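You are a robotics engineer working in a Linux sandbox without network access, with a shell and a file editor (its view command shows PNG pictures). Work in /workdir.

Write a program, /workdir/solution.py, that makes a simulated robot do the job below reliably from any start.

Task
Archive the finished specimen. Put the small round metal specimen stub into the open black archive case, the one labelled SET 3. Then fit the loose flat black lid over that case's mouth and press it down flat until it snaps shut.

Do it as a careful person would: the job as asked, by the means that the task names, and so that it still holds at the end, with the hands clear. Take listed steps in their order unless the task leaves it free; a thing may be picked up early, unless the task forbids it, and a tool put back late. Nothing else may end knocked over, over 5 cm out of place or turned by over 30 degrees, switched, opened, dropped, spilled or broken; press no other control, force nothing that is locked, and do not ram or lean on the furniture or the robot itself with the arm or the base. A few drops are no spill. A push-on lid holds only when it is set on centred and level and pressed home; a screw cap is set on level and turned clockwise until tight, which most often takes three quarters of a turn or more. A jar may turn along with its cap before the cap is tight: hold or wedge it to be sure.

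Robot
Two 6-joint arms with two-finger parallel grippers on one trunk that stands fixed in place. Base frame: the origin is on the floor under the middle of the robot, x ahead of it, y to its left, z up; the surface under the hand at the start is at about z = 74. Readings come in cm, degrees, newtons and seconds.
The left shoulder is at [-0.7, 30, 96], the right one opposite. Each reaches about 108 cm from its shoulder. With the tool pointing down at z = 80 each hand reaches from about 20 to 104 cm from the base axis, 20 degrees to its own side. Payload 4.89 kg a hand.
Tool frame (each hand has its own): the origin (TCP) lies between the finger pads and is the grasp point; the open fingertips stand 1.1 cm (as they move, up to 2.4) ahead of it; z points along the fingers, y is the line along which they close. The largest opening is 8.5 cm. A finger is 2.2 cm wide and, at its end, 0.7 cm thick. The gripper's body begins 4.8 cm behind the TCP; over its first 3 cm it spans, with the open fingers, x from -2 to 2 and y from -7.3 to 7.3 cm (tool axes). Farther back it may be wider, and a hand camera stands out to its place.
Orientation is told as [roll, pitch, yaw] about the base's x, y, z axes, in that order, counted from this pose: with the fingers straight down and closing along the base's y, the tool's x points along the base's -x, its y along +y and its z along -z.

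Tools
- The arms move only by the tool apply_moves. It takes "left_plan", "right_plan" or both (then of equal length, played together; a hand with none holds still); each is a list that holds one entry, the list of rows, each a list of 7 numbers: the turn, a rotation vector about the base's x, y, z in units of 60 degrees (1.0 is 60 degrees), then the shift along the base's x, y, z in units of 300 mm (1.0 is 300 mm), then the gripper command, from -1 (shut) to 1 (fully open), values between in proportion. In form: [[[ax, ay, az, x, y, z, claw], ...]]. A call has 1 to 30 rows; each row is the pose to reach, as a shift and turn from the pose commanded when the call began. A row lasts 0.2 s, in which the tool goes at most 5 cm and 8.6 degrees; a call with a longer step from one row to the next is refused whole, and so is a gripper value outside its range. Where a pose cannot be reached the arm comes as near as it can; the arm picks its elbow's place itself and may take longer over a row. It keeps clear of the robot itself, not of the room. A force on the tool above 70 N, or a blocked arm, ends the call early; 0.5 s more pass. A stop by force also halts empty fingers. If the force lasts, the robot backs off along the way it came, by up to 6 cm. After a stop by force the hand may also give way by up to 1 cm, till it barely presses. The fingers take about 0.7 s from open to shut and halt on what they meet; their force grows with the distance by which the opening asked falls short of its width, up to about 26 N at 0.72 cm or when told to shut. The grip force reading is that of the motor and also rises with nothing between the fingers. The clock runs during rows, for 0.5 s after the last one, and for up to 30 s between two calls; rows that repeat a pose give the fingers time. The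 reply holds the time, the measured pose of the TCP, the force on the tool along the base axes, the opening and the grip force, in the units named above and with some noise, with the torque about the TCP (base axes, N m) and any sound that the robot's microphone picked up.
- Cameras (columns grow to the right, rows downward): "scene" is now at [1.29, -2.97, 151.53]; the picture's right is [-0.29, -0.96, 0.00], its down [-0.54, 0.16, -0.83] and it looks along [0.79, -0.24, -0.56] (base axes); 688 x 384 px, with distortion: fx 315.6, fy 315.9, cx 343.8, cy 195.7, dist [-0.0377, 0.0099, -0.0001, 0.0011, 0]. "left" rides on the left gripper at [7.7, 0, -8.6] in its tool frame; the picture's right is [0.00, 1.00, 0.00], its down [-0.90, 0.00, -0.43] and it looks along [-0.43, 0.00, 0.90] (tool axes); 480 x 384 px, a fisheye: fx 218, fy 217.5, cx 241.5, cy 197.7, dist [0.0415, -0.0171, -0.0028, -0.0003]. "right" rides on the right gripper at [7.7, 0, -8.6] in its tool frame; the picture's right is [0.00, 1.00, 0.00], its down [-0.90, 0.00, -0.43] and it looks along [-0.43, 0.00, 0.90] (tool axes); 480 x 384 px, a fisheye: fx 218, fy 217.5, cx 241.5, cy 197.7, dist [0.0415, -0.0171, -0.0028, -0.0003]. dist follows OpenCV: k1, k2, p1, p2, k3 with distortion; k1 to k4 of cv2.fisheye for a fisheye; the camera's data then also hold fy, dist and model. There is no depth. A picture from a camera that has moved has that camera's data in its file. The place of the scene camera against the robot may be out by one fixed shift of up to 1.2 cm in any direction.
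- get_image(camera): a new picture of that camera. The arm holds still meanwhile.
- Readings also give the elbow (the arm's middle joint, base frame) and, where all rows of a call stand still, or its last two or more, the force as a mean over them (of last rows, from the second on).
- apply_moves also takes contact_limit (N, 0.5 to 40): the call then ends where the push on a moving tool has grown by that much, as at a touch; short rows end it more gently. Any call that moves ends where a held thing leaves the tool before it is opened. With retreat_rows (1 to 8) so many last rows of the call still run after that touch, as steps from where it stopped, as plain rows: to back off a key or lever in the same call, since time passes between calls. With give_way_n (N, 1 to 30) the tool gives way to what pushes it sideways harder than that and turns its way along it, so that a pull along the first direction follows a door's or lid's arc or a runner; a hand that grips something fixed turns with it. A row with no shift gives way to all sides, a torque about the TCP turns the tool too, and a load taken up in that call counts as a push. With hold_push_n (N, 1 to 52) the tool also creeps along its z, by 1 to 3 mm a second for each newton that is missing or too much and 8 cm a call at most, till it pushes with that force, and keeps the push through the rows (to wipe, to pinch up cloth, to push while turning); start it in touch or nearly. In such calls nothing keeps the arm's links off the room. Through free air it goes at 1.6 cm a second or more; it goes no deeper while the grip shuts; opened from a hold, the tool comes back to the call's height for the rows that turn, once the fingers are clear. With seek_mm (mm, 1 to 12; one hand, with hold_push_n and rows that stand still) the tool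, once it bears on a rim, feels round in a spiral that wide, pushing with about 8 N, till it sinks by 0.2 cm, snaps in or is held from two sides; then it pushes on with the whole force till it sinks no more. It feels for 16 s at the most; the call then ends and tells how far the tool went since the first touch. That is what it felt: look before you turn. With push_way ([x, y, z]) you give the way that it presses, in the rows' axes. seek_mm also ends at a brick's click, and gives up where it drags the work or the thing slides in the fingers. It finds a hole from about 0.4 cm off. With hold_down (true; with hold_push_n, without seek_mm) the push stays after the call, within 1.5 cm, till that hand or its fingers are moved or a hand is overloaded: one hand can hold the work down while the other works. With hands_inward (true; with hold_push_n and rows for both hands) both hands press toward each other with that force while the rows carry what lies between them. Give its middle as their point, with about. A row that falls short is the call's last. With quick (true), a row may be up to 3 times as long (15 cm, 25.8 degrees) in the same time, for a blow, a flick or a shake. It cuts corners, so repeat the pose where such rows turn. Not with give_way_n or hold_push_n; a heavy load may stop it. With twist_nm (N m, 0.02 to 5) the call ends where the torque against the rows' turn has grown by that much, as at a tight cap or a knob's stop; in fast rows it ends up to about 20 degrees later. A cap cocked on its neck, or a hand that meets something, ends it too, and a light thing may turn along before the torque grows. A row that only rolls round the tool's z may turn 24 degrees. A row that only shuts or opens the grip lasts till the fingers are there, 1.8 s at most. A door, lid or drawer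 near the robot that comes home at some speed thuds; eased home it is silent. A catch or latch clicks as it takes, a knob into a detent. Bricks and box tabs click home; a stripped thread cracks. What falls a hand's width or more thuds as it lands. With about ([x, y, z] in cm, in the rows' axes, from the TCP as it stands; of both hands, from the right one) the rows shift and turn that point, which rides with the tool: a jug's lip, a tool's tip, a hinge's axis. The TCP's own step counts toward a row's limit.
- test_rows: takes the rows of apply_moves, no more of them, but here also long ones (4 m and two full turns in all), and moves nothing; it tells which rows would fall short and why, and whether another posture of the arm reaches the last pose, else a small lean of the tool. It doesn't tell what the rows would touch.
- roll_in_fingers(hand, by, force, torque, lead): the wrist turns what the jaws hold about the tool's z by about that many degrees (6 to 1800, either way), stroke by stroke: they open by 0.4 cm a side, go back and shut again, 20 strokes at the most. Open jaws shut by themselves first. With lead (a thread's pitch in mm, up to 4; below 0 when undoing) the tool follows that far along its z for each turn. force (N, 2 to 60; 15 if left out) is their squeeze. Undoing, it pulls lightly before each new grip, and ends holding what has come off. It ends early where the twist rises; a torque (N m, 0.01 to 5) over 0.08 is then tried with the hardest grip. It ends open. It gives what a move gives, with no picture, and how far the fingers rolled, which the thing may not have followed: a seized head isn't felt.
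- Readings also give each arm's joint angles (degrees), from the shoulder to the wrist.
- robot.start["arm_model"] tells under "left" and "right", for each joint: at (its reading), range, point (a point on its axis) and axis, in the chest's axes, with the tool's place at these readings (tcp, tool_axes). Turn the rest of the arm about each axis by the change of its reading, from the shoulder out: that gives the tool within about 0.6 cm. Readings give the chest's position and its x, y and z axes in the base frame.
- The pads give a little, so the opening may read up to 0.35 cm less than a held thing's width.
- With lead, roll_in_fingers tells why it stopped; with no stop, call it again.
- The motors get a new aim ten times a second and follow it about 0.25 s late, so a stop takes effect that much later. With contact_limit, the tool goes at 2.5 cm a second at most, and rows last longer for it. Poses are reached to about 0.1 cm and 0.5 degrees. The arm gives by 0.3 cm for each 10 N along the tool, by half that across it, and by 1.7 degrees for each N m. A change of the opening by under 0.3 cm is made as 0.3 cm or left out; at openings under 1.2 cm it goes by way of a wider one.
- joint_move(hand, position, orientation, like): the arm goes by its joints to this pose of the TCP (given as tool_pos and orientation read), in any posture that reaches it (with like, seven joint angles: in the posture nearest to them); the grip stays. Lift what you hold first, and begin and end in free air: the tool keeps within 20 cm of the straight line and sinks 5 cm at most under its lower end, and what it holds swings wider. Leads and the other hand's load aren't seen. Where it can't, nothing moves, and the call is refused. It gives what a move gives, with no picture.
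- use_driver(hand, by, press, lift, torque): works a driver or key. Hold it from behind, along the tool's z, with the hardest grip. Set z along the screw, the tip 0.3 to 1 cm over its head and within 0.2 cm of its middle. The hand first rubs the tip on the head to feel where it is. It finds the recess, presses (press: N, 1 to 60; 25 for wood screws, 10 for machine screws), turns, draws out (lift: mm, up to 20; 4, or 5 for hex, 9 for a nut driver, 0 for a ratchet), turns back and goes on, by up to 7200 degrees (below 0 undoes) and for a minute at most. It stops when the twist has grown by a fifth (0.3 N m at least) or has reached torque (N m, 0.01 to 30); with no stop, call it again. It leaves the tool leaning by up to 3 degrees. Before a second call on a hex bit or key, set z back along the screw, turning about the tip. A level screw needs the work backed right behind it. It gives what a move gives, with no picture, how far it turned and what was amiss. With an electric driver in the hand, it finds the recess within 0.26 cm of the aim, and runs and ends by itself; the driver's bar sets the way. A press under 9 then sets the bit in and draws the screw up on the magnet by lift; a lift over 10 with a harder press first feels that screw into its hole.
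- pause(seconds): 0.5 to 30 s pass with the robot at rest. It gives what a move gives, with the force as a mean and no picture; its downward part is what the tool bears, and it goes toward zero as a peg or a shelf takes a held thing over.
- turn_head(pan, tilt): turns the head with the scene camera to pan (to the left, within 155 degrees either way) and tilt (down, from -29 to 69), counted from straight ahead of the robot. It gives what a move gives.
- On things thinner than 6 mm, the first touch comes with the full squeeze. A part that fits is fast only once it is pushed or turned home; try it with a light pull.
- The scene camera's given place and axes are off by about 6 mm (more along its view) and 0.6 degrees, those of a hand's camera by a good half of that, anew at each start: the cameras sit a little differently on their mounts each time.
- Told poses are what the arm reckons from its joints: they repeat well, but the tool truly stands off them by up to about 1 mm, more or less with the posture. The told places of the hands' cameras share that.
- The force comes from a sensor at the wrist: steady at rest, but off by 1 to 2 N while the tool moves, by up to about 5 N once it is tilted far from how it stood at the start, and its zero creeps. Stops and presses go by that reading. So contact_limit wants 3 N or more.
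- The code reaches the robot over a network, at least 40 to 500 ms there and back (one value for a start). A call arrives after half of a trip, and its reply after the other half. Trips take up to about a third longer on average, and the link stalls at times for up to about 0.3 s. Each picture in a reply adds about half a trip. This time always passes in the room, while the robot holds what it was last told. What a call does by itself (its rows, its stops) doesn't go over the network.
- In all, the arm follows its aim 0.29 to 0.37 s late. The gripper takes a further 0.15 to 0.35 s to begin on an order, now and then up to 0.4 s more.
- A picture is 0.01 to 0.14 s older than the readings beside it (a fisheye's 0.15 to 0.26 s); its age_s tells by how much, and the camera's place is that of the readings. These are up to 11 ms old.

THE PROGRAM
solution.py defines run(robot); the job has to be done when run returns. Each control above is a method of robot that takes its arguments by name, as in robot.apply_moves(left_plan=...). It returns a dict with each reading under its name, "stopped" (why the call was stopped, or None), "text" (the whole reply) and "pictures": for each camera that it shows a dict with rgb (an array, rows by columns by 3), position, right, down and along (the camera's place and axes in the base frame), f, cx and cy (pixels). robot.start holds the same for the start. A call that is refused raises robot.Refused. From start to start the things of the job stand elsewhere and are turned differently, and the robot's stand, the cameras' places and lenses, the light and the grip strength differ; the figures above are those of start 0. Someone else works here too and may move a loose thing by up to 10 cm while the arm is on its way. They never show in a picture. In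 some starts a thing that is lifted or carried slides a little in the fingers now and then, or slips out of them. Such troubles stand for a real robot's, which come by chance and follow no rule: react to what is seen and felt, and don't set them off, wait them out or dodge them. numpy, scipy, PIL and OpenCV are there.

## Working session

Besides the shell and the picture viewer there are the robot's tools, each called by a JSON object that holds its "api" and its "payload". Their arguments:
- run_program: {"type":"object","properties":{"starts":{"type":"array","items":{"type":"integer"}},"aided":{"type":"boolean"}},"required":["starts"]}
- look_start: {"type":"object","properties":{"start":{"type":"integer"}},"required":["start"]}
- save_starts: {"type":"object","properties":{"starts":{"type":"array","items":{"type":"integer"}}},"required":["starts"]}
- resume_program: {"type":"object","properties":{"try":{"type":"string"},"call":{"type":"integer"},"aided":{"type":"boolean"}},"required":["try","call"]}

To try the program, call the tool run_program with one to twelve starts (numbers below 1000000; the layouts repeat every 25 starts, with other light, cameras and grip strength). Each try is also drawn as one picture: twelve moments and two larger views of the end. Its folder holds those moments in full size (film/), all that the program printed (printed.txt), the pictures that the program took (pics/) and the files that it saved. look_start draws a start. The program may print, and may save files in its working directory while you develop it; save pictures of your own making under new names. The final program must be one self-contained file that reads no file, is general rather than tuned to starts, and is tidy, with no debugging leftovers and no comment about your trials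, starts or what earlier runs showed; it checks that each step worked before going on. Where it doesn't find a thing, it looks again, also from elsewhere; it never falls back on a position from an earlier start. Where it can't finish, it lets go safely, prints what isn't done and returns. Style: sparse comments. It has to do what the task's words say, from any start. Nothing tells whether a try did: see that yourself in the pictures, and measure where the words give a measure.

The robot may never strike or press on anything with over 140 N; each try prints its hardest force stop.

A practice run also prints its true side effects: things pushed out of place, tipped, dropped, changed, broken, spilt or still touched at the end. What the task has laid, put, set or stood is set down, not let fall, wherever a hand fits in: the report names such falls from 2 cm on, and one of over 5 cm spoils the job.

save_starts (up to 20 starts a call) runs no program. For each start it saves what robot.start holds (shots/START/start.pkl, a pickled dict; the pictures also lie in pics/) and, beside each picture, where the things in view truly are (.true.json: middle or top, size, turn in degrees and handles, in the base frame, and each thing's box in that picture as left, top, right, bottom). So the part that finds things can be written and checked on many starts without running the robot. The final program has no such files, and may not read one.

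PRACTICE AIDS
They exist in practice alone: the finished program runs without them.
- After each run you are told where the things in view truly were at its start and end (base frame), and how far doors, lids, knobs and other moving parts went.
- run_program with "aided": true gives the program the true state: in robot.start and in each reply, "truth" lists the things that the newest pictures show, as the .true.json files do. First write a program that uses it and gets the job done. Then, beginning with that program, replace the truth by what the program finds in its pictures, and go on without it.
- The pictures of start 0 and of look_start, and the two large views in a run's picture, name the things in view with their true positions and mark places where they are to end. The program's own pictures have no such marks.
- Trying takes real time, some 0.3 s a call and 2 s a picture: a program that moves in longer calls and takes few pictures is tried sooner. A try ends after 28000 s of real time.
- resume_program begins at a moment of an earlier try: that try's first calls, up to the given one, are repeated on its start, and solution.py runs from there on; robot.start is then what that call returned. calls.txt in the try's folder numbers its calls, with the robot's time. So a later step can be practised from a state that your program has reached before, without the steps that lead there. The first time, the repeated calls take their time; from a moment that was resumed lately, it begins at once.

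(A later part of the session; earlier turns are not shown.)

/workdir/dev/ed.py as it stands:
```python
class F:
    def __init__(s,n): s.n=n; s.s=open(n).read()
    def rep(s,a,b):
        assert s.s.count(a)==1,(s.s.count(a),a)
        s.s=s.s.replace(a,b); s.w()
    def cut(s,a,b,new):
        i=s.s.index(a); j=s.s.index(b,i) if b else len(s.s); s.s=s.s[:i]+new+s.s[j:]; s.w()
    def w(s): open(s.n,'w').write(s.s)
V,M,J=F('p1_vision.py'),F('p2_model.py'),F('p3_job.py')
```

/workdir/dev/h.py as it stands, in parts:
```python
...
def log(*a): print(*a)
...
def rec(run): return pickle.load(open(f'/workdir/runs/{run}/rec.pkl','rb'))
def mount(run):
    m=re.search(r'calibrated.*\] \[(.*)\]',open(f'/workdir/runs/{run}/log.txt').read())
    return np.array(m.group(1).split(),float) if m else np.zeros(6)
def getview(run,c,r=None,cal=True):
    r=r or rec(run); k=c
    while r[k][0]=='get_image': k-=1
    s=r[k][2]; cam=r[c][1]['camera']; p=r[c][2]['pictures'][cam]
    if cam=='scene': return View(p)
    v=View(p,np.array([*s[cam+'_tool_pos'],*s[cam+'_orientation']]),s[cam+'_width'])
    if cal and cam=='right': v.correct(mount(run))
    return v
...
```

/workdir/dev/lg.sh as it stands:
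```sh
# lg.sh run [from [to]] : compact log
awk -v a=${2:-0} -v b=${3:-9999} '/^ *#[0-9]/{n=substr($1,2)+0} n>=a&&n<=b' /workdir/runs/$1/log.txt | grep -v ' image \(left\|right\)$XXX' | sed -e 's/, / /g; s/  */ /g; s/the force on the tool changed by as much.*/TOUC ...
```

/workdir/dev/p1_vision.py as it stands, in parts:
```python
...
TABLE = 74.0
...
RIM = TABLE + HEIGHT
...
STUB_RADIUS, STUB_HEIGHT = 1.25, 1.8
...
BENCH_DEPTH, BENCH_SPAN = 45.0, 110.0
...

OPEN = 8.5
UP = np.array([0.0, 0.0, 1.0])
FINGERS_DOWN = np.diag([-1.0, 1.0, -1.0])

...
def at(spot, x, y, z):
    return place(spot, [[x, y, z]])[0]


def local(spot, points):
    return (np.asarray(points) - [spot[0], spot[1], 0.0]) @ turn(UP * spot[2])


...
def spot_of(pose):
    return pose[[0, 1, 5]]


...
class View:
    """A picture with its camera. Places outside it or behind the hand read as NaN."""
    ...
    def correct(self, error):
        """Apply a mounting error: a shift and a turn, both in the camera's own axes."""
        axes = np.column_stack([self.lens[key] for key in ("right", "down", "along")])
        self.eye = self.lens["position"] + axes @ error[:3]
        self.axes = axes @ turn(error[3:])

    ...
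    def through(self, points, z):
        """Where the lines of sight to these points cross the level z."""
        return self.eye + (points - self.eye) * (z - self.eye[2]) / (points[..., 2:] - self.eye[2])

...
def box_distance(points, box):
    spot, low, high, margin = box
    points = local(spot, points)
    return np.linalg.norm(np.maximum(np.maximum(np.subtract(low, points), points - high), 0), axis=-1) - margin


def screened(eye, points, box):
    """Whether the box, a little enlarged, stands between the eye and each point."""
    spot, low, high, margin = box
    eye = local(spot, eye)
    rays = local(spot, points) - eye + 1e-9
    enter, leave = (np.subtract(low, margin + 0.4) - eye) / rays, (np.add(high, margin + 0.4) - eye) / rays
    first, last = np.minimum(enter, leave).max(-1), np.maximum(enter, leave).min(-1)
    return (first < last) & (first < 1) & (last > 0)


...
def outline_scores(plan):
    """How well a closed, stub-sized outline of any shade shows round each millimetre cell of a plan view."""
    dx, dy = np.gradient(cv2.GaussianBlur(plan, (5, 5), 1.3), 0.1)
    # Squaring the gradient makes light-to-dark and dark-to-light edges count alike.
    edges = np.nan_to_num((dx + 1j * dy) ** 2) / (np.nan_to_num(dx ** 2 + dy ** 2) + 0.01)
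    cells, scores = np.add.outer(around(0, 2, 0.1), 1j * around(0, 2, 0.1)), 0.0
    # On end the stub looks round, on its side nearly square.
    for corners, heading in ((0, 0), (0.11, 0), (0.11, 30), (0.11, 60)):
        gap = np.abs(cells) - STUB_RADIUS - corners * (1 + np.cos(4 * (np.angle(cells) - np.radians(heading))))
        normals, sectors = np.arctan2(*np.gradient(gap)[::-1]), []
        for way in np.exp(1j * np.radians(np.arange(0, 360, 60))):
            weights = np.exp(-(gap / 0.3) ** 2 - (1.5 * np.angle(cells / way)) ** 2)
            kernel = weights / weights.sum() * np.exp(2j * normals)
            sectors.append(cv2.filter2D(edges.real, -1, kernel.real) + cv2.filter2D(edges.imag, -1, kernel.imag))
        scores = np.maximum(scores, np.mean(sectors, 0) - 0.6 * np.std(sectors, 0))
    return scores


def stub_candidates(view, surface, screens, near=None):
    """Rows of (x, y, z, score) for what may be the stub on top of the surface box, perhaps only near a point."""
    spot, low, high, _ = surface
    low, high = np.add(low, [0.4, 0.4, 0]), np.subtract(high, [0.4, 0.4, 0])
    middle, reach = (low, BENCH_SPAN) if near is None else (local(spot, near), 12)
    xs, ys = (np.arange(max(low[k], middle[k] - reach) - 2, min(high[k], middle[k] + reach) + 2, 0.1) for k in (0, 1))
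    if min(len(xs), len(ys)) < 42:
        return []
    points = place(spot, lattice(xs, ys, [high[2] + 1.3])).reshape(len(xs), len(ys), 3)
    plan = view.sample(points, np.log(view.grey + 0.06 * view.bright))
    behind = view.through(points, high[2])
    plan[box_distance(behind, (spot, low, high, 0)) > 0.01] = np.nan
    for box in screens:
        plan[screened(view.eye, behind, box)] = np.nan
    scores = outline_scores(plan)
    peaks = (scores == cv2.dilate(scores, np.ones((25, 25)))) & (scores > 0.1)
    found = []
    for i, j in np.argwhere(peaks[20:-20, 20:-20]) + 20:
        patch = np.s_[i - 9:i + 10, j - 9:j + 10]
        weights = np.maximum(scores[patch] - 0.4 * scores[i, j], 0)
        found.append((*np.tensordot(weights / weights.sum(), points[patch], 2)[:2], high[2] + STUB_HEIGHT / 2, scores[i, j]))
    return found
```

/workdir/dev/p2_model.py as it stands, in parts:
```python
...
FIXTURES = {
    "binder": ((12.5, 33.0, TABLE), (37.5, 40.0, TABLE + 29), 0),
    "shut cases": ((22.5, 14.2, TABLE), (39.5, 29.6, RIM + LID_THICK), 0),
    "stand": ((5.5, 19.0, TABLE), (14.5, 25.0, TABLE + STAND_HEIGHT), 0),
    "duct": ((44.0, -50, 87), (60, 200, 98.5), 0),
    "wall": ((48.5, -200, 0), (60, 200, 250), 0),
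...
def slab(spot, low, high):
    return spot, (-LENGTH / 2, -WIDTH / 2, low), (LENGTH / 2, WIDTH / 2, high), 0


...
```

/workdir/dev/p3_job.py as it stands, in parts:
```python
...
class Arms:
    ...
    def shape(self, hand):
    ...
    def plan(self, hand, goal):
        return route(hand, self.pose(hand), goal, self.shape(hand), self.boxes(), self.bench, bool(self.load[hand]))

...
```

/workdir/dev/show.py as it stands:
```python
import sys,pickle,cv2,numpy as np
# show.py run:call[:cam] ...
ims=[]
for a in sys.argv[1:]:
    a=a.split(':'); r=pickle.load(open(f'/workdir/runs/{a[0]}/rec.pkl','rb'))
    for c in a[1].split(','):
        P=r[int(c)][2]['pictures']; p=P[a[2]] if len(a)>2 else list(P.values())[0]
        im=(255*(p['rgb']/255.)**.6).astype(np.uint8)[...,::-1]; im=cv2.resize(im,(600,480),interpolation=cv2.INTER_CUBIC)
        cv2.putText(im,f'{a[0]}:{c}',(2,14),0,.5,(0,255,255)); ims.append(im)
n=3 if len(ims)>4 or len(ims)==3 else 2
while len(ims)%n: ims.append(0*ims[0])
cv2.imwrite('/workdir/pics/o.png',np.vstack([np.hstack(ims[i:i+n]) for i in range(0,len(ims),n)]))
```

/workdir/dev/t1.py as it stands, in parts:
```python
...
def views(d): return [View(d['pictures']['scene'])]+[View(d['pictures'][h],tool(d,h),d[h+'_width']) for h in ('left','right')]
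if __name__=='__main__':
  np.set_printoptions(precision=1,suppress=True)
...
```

View /workdir/pics/o.png

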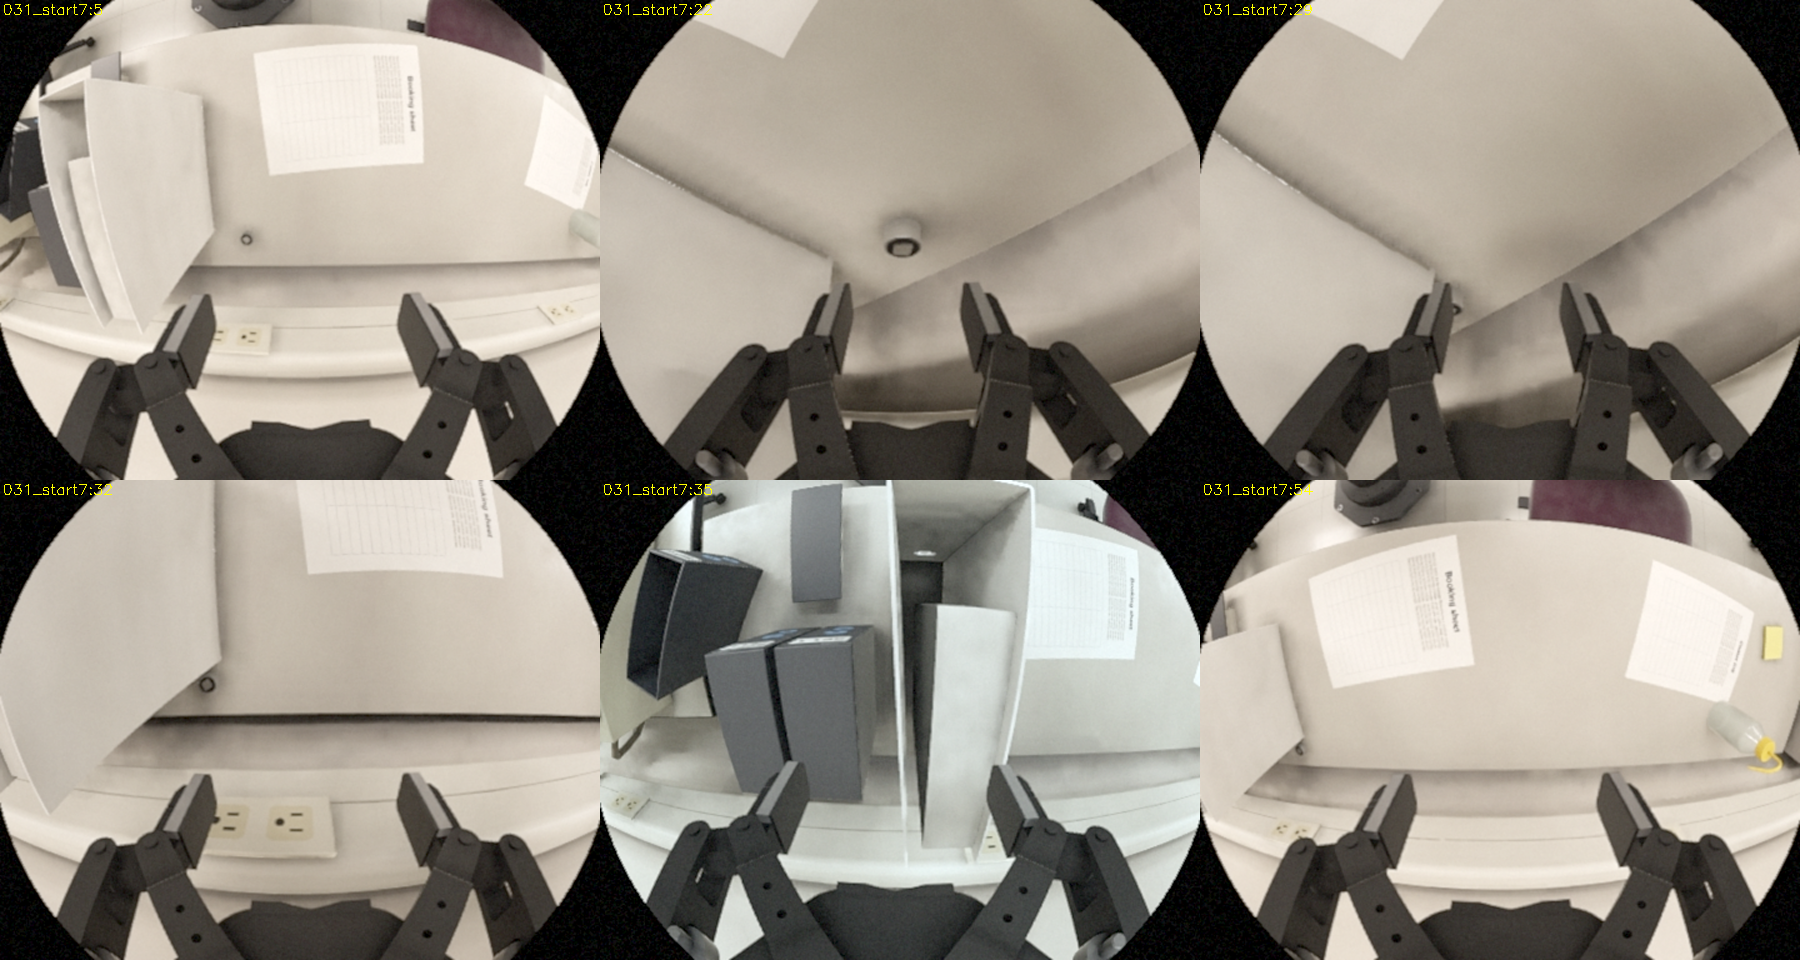

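```bash
cd /workdir/dev; sh lg.sh 031_start5 36 100 | grep -v '^ #[0-9]* t.*w8.[45]' | head -70
```

```text
 #36 image right
ring [58.5 18.67 74.9 ] [ 0.12 -0.22 -0.47]
 #37 t80.6 r [56.01 18.67 79.88] [-0.3 -30.4 0.5] w5.24 g0.2 F[0.5 0.2 -0.8] 
 #38 t83.4 r [57.87 18.63 76.75] [0.1 -29.7 -0.3] w5.24 g0.0 F[0.1 0.4 -0.9] CL 
 #39 t85.2 r [57.86 18.63 76.7] [0.1 -29.7 -0.3] w2.44 g34.8 F[0.3 0.6 -1.2] 
 #40 t86.4 r [57.81 18.72 78.24] [0.2 -30.2 -0.4] w2.44 g34.6 F[0.6 0.5 -1.5] 
insertion [ 80.78 -24.56 91.98 12. -8. -96.1 ]
 #41 t89.8 r [57.19 0.89 82.86] [-0.1 -30.0 0.0] w0.0 g28.1 F[0.9 0.4 -1.2] row 8  the held thing left the tool; the commanded pose is now the measured one 
 #42 t91.5 pause r [57.18 0.9 82.85] [-0.1 -30.0 0.0] w0.0 g28.4 F[0.8 0.5 -1.0] ['seconds'] 
LOST stub [ 8.64 27.99 80.99]
MISHAP the stub slipped out of the right hand
 #45 image right
spot stub [66.14 48.79 74.9 ] 0.2
 #47 image right
spot stub [65.57 2.33 74.9 ] 0.17
 #49 image right
spot stub [66.1 49.13 74.9 ] 0.17
 #51 image right
spot stub [55.91 22.57 74.9 ] 0.14
 #55 image left
spot stub [66.62 49.34 74.9 ] 0.18
 #58 image right
spot stub [68.34 -4.16 74.9 ] 0.18
 #61 image left
spot stub [64.4 43.79 74.9 ] 0.18
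 #63 image left
spot stub [66.77 50.27 74.9 ] 0.19
 #64 t146.2 l [71.07 56.97 110.09] [0.1 0.0 -0.2] w5.24 g0.1 F[0.0 -0.2 0.5] 
 #65 t149.5 l [66.22 48.74 82.42] [0.0 0.1 0.3] w5.24 g0.1 F[-0.4 -0.4 0.2] 
 #66 image left
ring None [ 0.05 0.46 -0.09]
spot stub [62.46 49.41 74.9 ] 0.16
MISHAP the stub is not where it was seen
 #69 image left
spot stub [53.77 48.64 74.9 ] 0.17
 #71 image left
spot stub [51.84 42.27 74.9 ] 0.17
 #73 image left
spot stub [56.68 23.78 74.9 ] 0.16
 #75 image left
spot stub [54. -5.14 79. ] 0.18
 #78 image right
spot stub [66.07 49.09 74.9 ] 0.19
 #80 image right
spot stub [55.89 22.8 74.9 ] 0.16
 #82 image right
spot stub [68.38 -4.29 74.9 ] 0.18
 #84 image right
spot stub [62.44 48.1 74.9 ] 0.15
 #86 t201.1 l [61.06 44.88 113.96] [-0.3 0.2 0.3] w5.24 g0.0 F[-0.2 -1.1 -0.3] 
 #87 t204.7 l [66.11 49.11 82.56] [0.2 0.1 0.0] w5.24 g0.0 F[-0.4 -0.6 0.7] 
 #88 image left
ring None [ 0.05 0.46 -0.09]
spot stub [62.43 49.45 74.9 ] 0.16
MISHAP the stub is not where it was seen
 #91 image left
spot stub [63.97 44.13 74.9 ] 0.19
 #93 image left
spot stub [51.79 44.19 74.9 ] 0.19
 #95 image left
spot stub [74.87 25.61 74.9 ] 0.16
 #97 image left
spot stub [55.9 44.6 74.9] 0.18
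 #100 image right
spot stub [53.08 47.7 74.9 ] 0.17
```

```bash
cd /workdir/dev; python3 show.py 031_start5:45,47,49,51,55,58
```

```text
(no output)
```

View /workdir/pics/o.png

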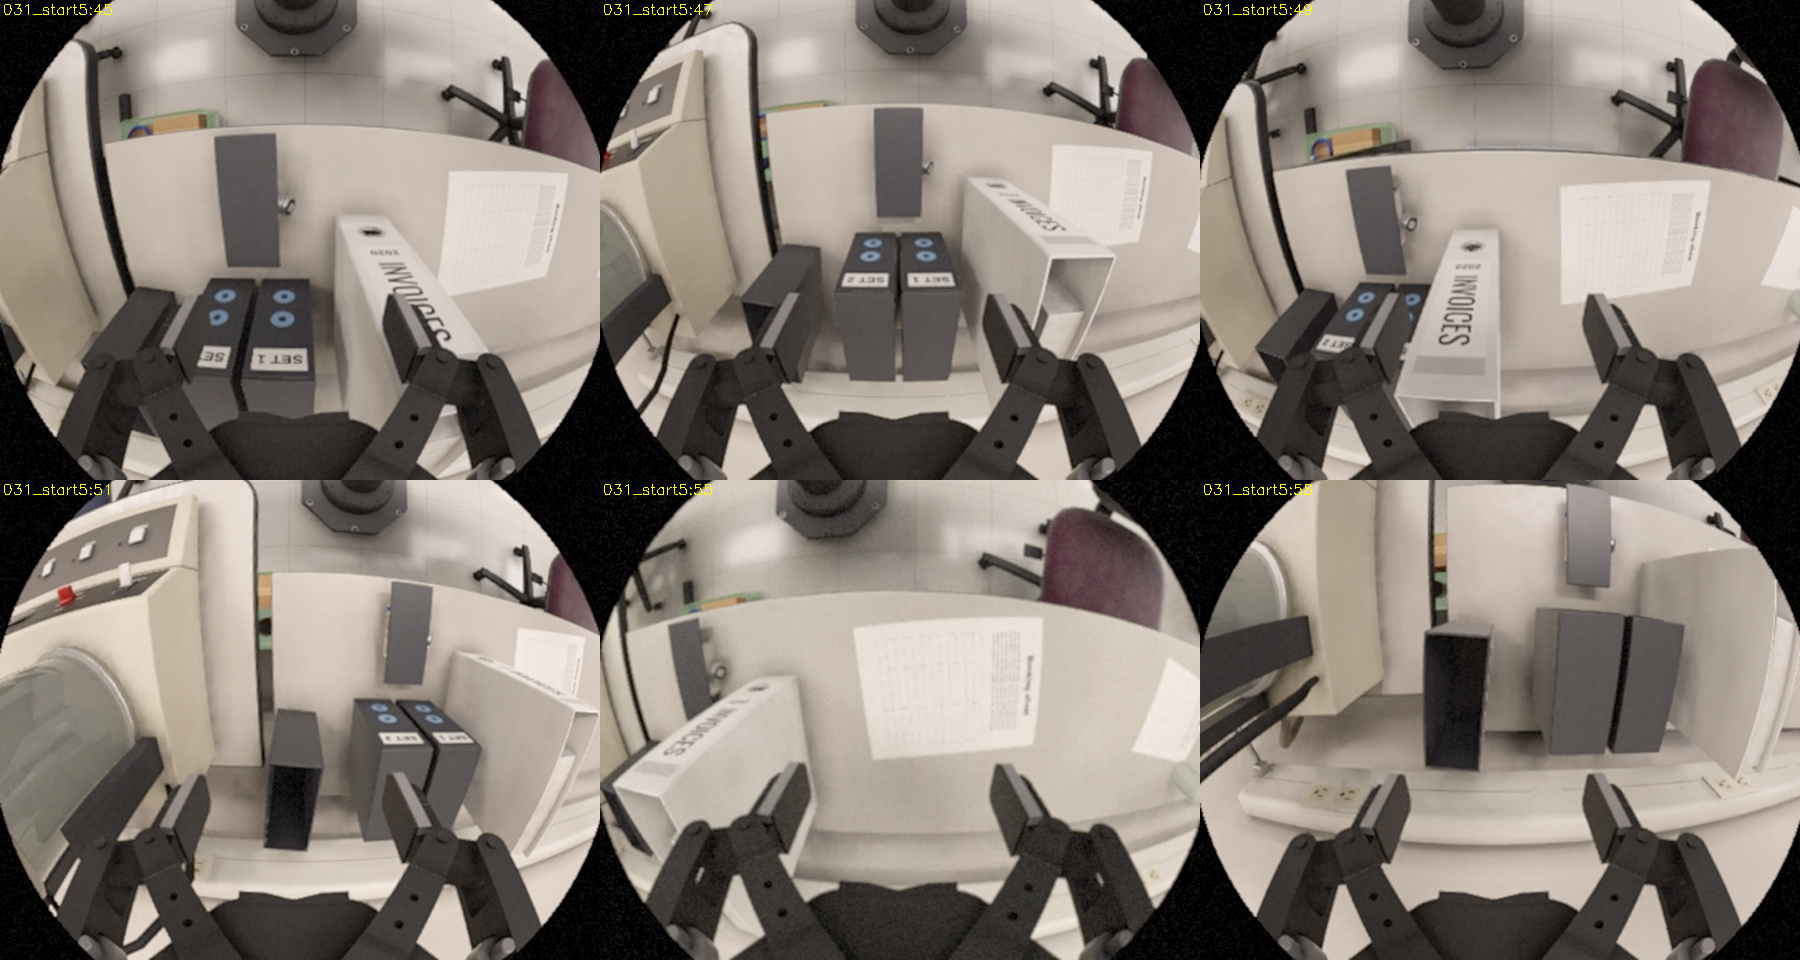

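```bash
cd /workdir/dev; ls /workdir/runs/*/rec.pkl | sed 's/.*runs.//; s/.rec.pkl//' | tr '\n' ' '; echo; cat /workdir/runs/031_start5/printed.txt | tail -30; ls /workdir/runs/031_start5 /workdir/runs/031_start5/pics | head -20; cat cam.py | head -40; nproc; free -g
```

```text
013_start0 014_start0 014_start11 014_start3 018_start0 018_start1 018_start11 018_start5 019_start0 019_start1 019_start2 019_start3 019_start4 019_start5 020_start12 020_start9 021_start0 021_start11 021_start22 021_start7 022_start0 022_start10 022_start12 022_start13 022_start2 022_start5 022_start6 022_start7 022_start8 022_start9 023_start0 024_start0 024_start10 024_start12 024_start16 024_start20 024_start23 024_start5 024_start6 025_start10 025_start2 025_start5 026_start10 026_start13 026_start2 027_start13 028_start0 028_start10 028_start13 028_start16 028_start2 028_start5 029_start0 029_start10 029_start13 029_start16 029_start2 030_start20 030_start7 031_start1 031_start10 031_start12 031_start19 031_start22 031_start4 031_start5 031_start7 
Trouble: the left hand missed the stub.
Trouble: the stub slipped out of the right hand.
Trouble: the stub is not where it was seen.
Trouble: the stub is not where it was seen.
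Trouble: the stub is not where it was seen.
Trouble: the stub is not where it was seen.
Trouble: the stub is not where it was seen.
Trouble: the stub is not where it was seen.
Trouble: the stub is not where it was seen.
Trouble: the stub is not where it was seen.
Trouble: the stub is not where it was seen.
Trouble: the stub is not where it was seen.
Not done: the stub is not in the case.
Not done: the lid is not fitted.
/workdir/runs/031_start5:
calls.txt
film
film.png
log.txt
pics
printed.txt
rec.pkl
solution.py

/workdir/runs/031_start5/pics:
000_left.json
000_left.png
000_right.json
000_right.png
000_scene.json
000_scene.png
001_scene.json
001_scene.png
002_left.json
import numpy as np, cv2, pickle, json
def project(pic, P):
    d = np.asarray(P, float) - pic['position']
    x, y, z = d @ pic['right'], d @ pic['down'], d @ pic['along']
    k = pic['dist']
    if pic['model'] == 'fisheye':
        r = np.hypot(x, y) + 1e-9
        t = np.arctan2(r, z); t2 = t*t
        s = t*(1+t2*(k[0]+t2*(k[1]+t2*(k[2]+t2*k[3]))))/r
        u, v = x*s, y*s
    else:
        x, y = x/z, y/z; r2 = x*x+y*y
        s = 1+r2*(k[0]+r2*(k[1]+r2*k[4]))
        u = x*s+2*k[2]*x*y+k[3]*(r2+2*x*x); v = y*s+k[2]*(r2+2*y*y)+2*k[3]*x*y
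    return np.stack([pic['f']*u+pic['cx'], pic['fy']*v+pic['cy']], -1)
def ray(pic, uv):
    uv=np.asarray(uv,float).reshape(-1,1,2)
    K=np.array([[pic['f'],0,pic['cx']],[0,pic['fy'],pic['cy']],[0,0,1]])
    if pic['model']=='fisheye': n=cv2.fisheye.undistortPoints(uv,K,np.array(pic['dist'],float))
    else: n=cv2.undistortPoints(uv,K,np.array(pic['dist'],float))
    n=n.reshape(-1,2)
    d=n[:,:1]*pic['right']+n[:,1:]*pic['down']+pic['along']
    return d/np.linalg.norm(d,axis=1,keepdims=True)
def tri(obs):
    A=np.zeros((3,3));b=np.zeros(3)
    for pic,uv in obs:
        d=ray(pic,uv)[0];M=np.eye(3)-np.outer(d,d);A+=M;b+=M@pic['position']
    return np.linalg.solve(A,b)
def ortho(pic,z,x0,x1,y0,y1,s=6,grid=True):
    xs=np.arange(x1,x0,-1/s); ys=np.arange(y1,y0,-1/s)
    X,Y=np.meshgrid(xs,ys,indexing='ij')
    uv=project(pic,np.stack([X,Y,np.full_like(X,z)],-1)).astype(np.float32)
    im=cv2.remap(pic['rgb'],uv[...,0],uv[...,1],cv2.INTER_CUBIC)
    if grid:
        for x in range(int(np.ceil(x0/10))*10,int(x1),10):
            r=min(int((x1-x)*s),len(im)-1); im[r,::4]=(255,0,0); cv2.putText(im,str(x),(0,r),0,.4,(255,0,0))
        for y in range(int(np.ceil(y0/10))*10,int(y1),10):
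            c=min(int((y1-y)*s),im.shape[1]-1); im[::4,c]=(255,0,0); cv2.putText(im,str(y),(c,10),0,.4,(255,0,0))
    return im
def start(s): return pickle.load(open(f'/workdir/shots/{s}/start.pkl','rb'))
2
               total        used        free      shared  buff/cache   available
Mem:               3           0           3           0           0           3
Swap:              0           0           0
```

```bash
cd /workdir/dev; cp p1_vision.py p1_031.txt; cp p2_model.py p2_031.txt; cp p3_job.py p3_031.txt
cat > b1.py <<'E'
from h import *
import os
L=pickle.load(open('layouts.pkl','rb')); out=[]
for d in sorted(glob.glob('/workdir/runs/*/rec.pkl')):
    run=d.split('/')[-2]
    if not os.path.exists(f'/workdir/runs/{run}/log.txt'): continue
    lines=open(f'/workdir/runs/{run}/log.txt').read().split('\n'); r=None; last=None; seen=set(); lost=False
    for l in lines:
        m=re.match(r'\s+#(\d+) image (\w+)',l)
        if m: last=int(m[1])
        if 'left the tool' in l or l.startswith('MISHAP'): lost=True
        if lost and l.startswith(('spot stub','ring')) and last not in seen and len(seen)<12:
            seen.add(last); r=r or rec(run)
            try: v=getview(run,last,r)
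            except Exception as e: print(run,last,e); continue
            if v.tool is None: continue
            cam=r[last][1]['camera']
            lens={k:(x if k!='rgb' else cv2.imencode('.png',x.mean(2).round().astype(np.uint8))[1]) for k,x in v.lens.items()}
            out.append(dict(run=run,call=last,lens=lens,tool=v.tool,width=v.width,mount=mount(run) if cam=='right' else np.zeros(6),lay=int(run.split('start')[1])%25))
print(len(out)); pickle.dump(out,open('bench1.pkl','wb'))
E
python3 b1.py; ls -la bench1.pkl
```

```text
104
-rw-r--r-- 1 agent agent 9119255 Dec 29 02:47 bench1.pkl
```

```bash
cd /workdir/dev; cat > e20.py <<'E'
from ed import *
V.rep('''np.subtract(low, margin + 0.4) - eye) / rays, (np.add(high, margin + 0.4) - eye)''','''np.subtract(low, margin + 0.2) - eye) / rays, (np.add(high, margin + 0.2) - eye)''')
V.rep('''    edges = np.nan_to_num((dx + 1j * dy) ** 2) / (np.nan_to_num(dx ** 2 + dy ** 2) + 0.01)
''','''    edges = np.nan_to_num((dx + 1j * dy) ** 2) / (np.nan_to_num(dx ** 2 + dy ** 2) + SOFT)
    unseen = np.isnan(dx + dy).astype(float)
''')
V.rep('''            kernel = weights / weights.sum() * np.exp(2j * normals)
            sectors.append(cv2.filter2D(edges.real, -1, kernel.real) + cv2.filter2D(edges.imag, -1, kernel.imag))
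''','''            kernel = weights / weights.sum() * np.exp(2j * normals)
            sectors.append(cv2.filter2D(edges.real, -1, kernel.real) + cv2.filter2D(edges.imag, -1, kernel.imag)
                           + FILL * cv2.filter2D(unseen, -1, np.abs(kernel)))
''')
V.rep('''    return scores


def stub_candidates''','''    return scores * (1 - unseen)


def stub_candidates''')
V.rep('''    behind = view.through(points, high[2])
    plan[box_distance(behind, (spot, low, high, 0)) > 0.01] = np.nan
    for box in screens:
        plan[screened(view.eye, behind, box)] = np.nan''','''    plan[box_distance(view.through(points, high[2]), (spot, low, high, 0)) > 0.01] = np.nan
    for box in screens:
        plan[screened(view.eye, points, box)] = np.nan''')
V.rep('''high[2] + STUB_HEIGHT / 2, scores[i, j]))''','''high[2] + STUB_HEIGHT / 2, scores[i, j], plan[i-20:i+21,j-20:j+21].copy()))''')
V.rep('''OPEN = 8.5
''','''OPEN = 8.5
SOFT, FILL = 0.01, 0.12
''')
E
python3 e20.py
cat > b2.py <<'E'
from h import *
import sys
L=pickle.load(open('layouts.pkl','rb')); B=pickle.load(open('bench1.pkl','rb'))
def mk(b):
    lens=dict(b['lens']); lens['rgb']=cv2.imdecode(lens['rgb'],0)[...,None].repeat(3,2)
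    v=View(lens,b['tool'],b['width']); v.correct(b['mount']); return v
def cands(b):
    v=mk(b); bench,case,_=L[b['lay']]
    lid=np.array([*at(bench,10,22,0)[:2],0])
    screens=[(bench,*x) for x in FIXTURES.values()]+[slab(spot_of(case),TABLE,RIM),slab(lid,77.5,78.1)]
    return v,stub_candidates(v,(bench,(0,0,0),(BENCH_DEPTH,BENCH_SPAN,TABLE),0),screens)
if __name__=='__main__':
    out=[]
    for b in B:
        v,cs=cands(b); bench=L[b['lay']][0]
        for x,y,z,s,patch in cs:
            if s>0.13: out.append((b['run'],b['call'],local(bench,np.array([x,y,z]))[:2],s,patch,np.linalg.norm(v.eye-[x,y,z]),np.log(v.bright)))
    pickle.dump(out,open('cands.pkl','wb')); print(len(out))
E
time python3 b2.py
cat > b3.py <<'E'
import pickle,numpy as np,cv2,sys
C=pickle.load(open('cands.pkl','rb'))
C=[c for c in C if c[3]>float(sys.argv[1])]
C.sort(key=lambda c:-c[3]); ims=[]
disc=np.hypot(*np.mgrid[-20:21,-20:21])<15
for k,(run,call,p,s,patch,d,br) in enumerate(C[:160]):
    im=np.nan_to_num(((patch-np.nanmedian(patch))*160+150).clip(0,255),nan=0).astype(np.uint8)
    im=cv2.cvtColor(cv2.resize(im,(110,110)),cv2.COLOR_GRAY2BGR)
    cv2.putText(im,f'{s:.2f} {np.nanstd(patch[disc]):.2f}',(1,11),0,.4,(0,255,255)); cv2.putText(im,f'{p[0]:.0f},{p[1]:.0f} d{d:.0f}',(1,106),0,.38,(0,255,0)); ims.append(im)
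while len(ims)%16: ims.append(0*ims[0])
cv2.imwrite('/workdir/pics/o.png',np.vstack([np.hstack(ims[i:i+16]) for i in range(0,len(ims),16)])); print(len(C))
E
python3 b3.py 0.15
```

```text
1031
552
real	4m15.706s
user	4m10.656s
sys	0m5.175s
```

View /workdir/pics/o.png

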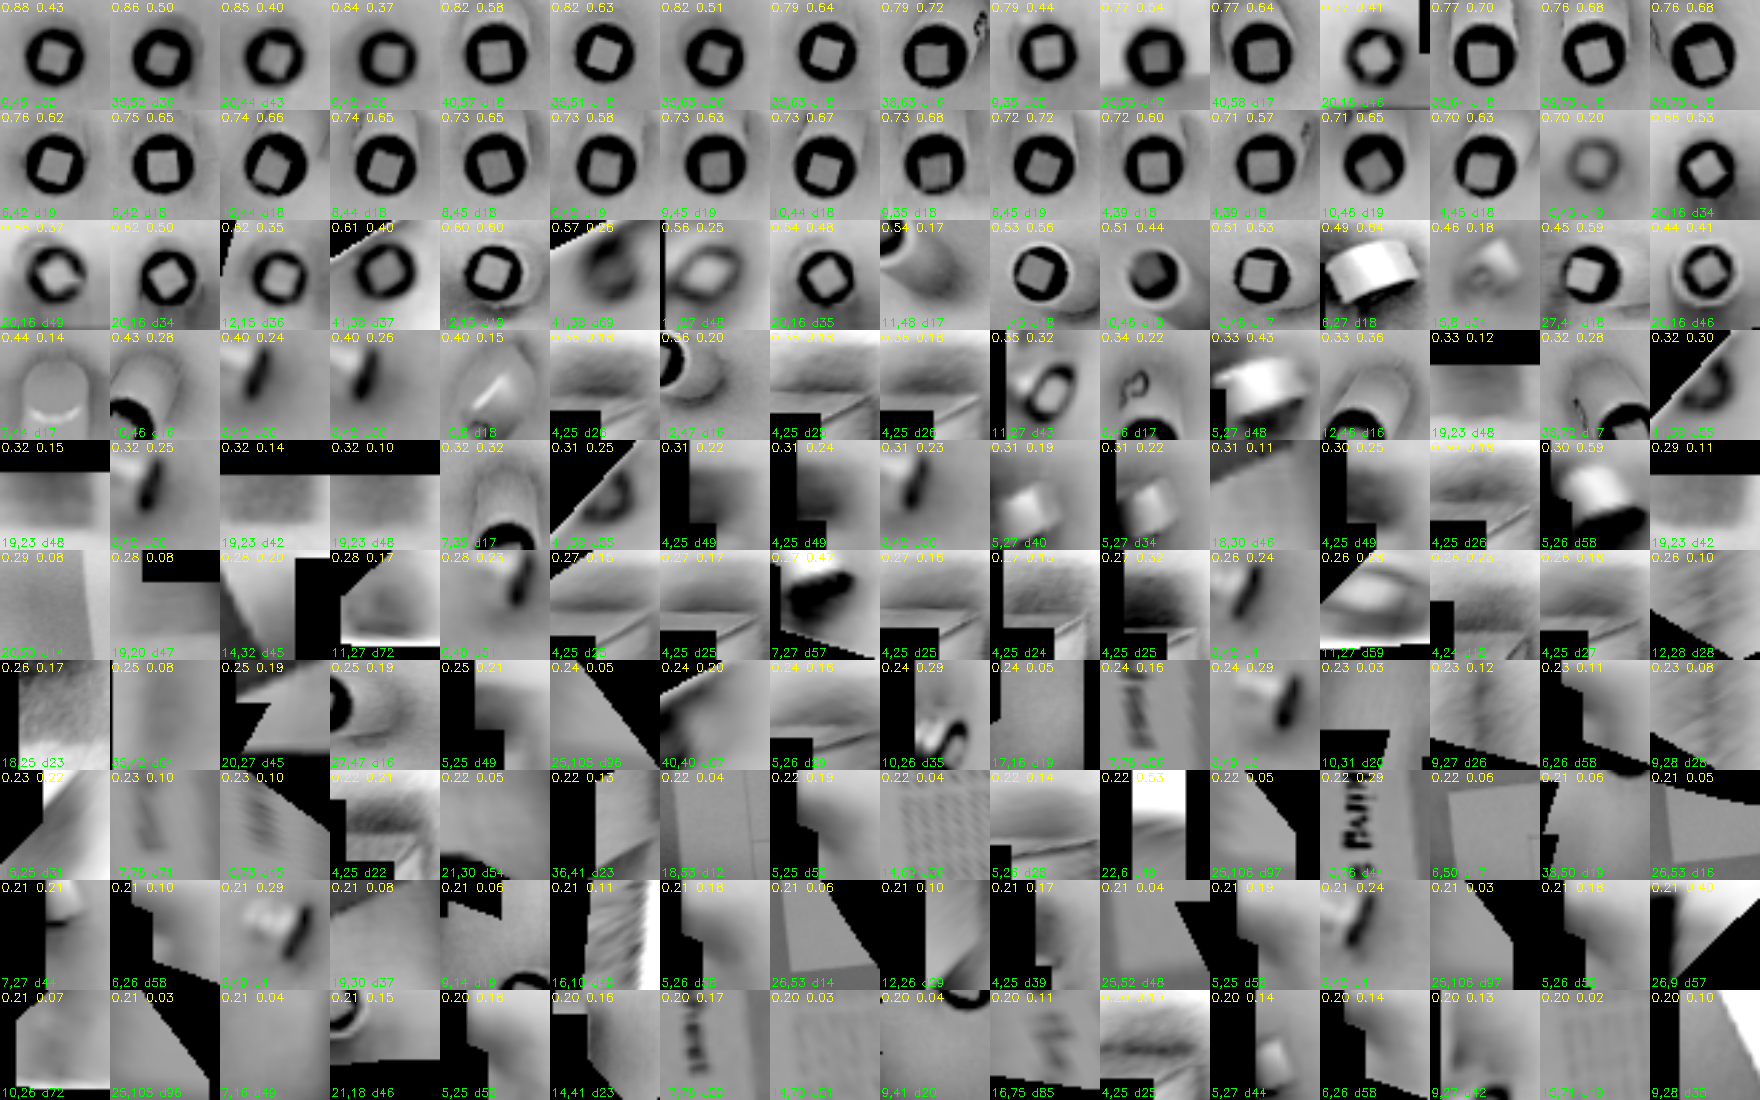

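```bash
cd /workdir/dev; cat > b3.py <<'E'
import pickle,numpy as np,cv2,sys
C=pickle.load(open('cands.pkl','rb'))
disc=np.hypot(*np.mgrid[-20:21,-20:21])<16
def feat(patch):
    dx,dy=np.gradient(cv2.GaussianBlur(patch,(5,5),1.3),0.1)
    g=np.stack([dx[disc],dy[disc]]); g=g[:,np.isfinite(g).all(0)]
    if g.shape[1]<200: return 0
    return np.sqrt(max(np.linalg.eigvalsh(np.cov(g))[0],0))
C=[(*c,feat(c[4])) for c in C]
sc=lambda c:c[3]*np.clip((c[-1]-0.04)/0.12,0,1)
C.sort(key=lambda c:-sc(c)); ims=[]
for k,c in enumerate(C[32:144]):
    run,call,p,s,patch,d,br,f=c
    im=np.nan_to_num(((patch-np.nanmedian(patch))*160+150).clip(0,255),nan=0).astype(np.uint8)
    im=cv2.cvtColor(cv2.resize(im,(110,110)),cv2.COLOR_GRAY2BGR)
    cv2.putText(im,f'{sc(c):.2f} {s:.2f} {f:.2f}',(1,11),0,.4,(0,255,255)); cv2.putText(im,f'{p[0]:.0f},{p[1]:.0f} d{d:.0f}',(1,106),0,.38,(0,255,0)); cv2.putText(im,run.replace('_start','.')+f':{call}',(1,94),0,.35,(255,200,0)); ims.append(im)
while len(ims)%16: ims.append(0*ims[0])
cv2.imwrite('/workdir/pics/o.png',np.vstack([np.hstack(ims[i:i+16]) for i in range(0,len(ims),16)])); print(len(C))
E
python3 b3.py
```

```text
1031
```

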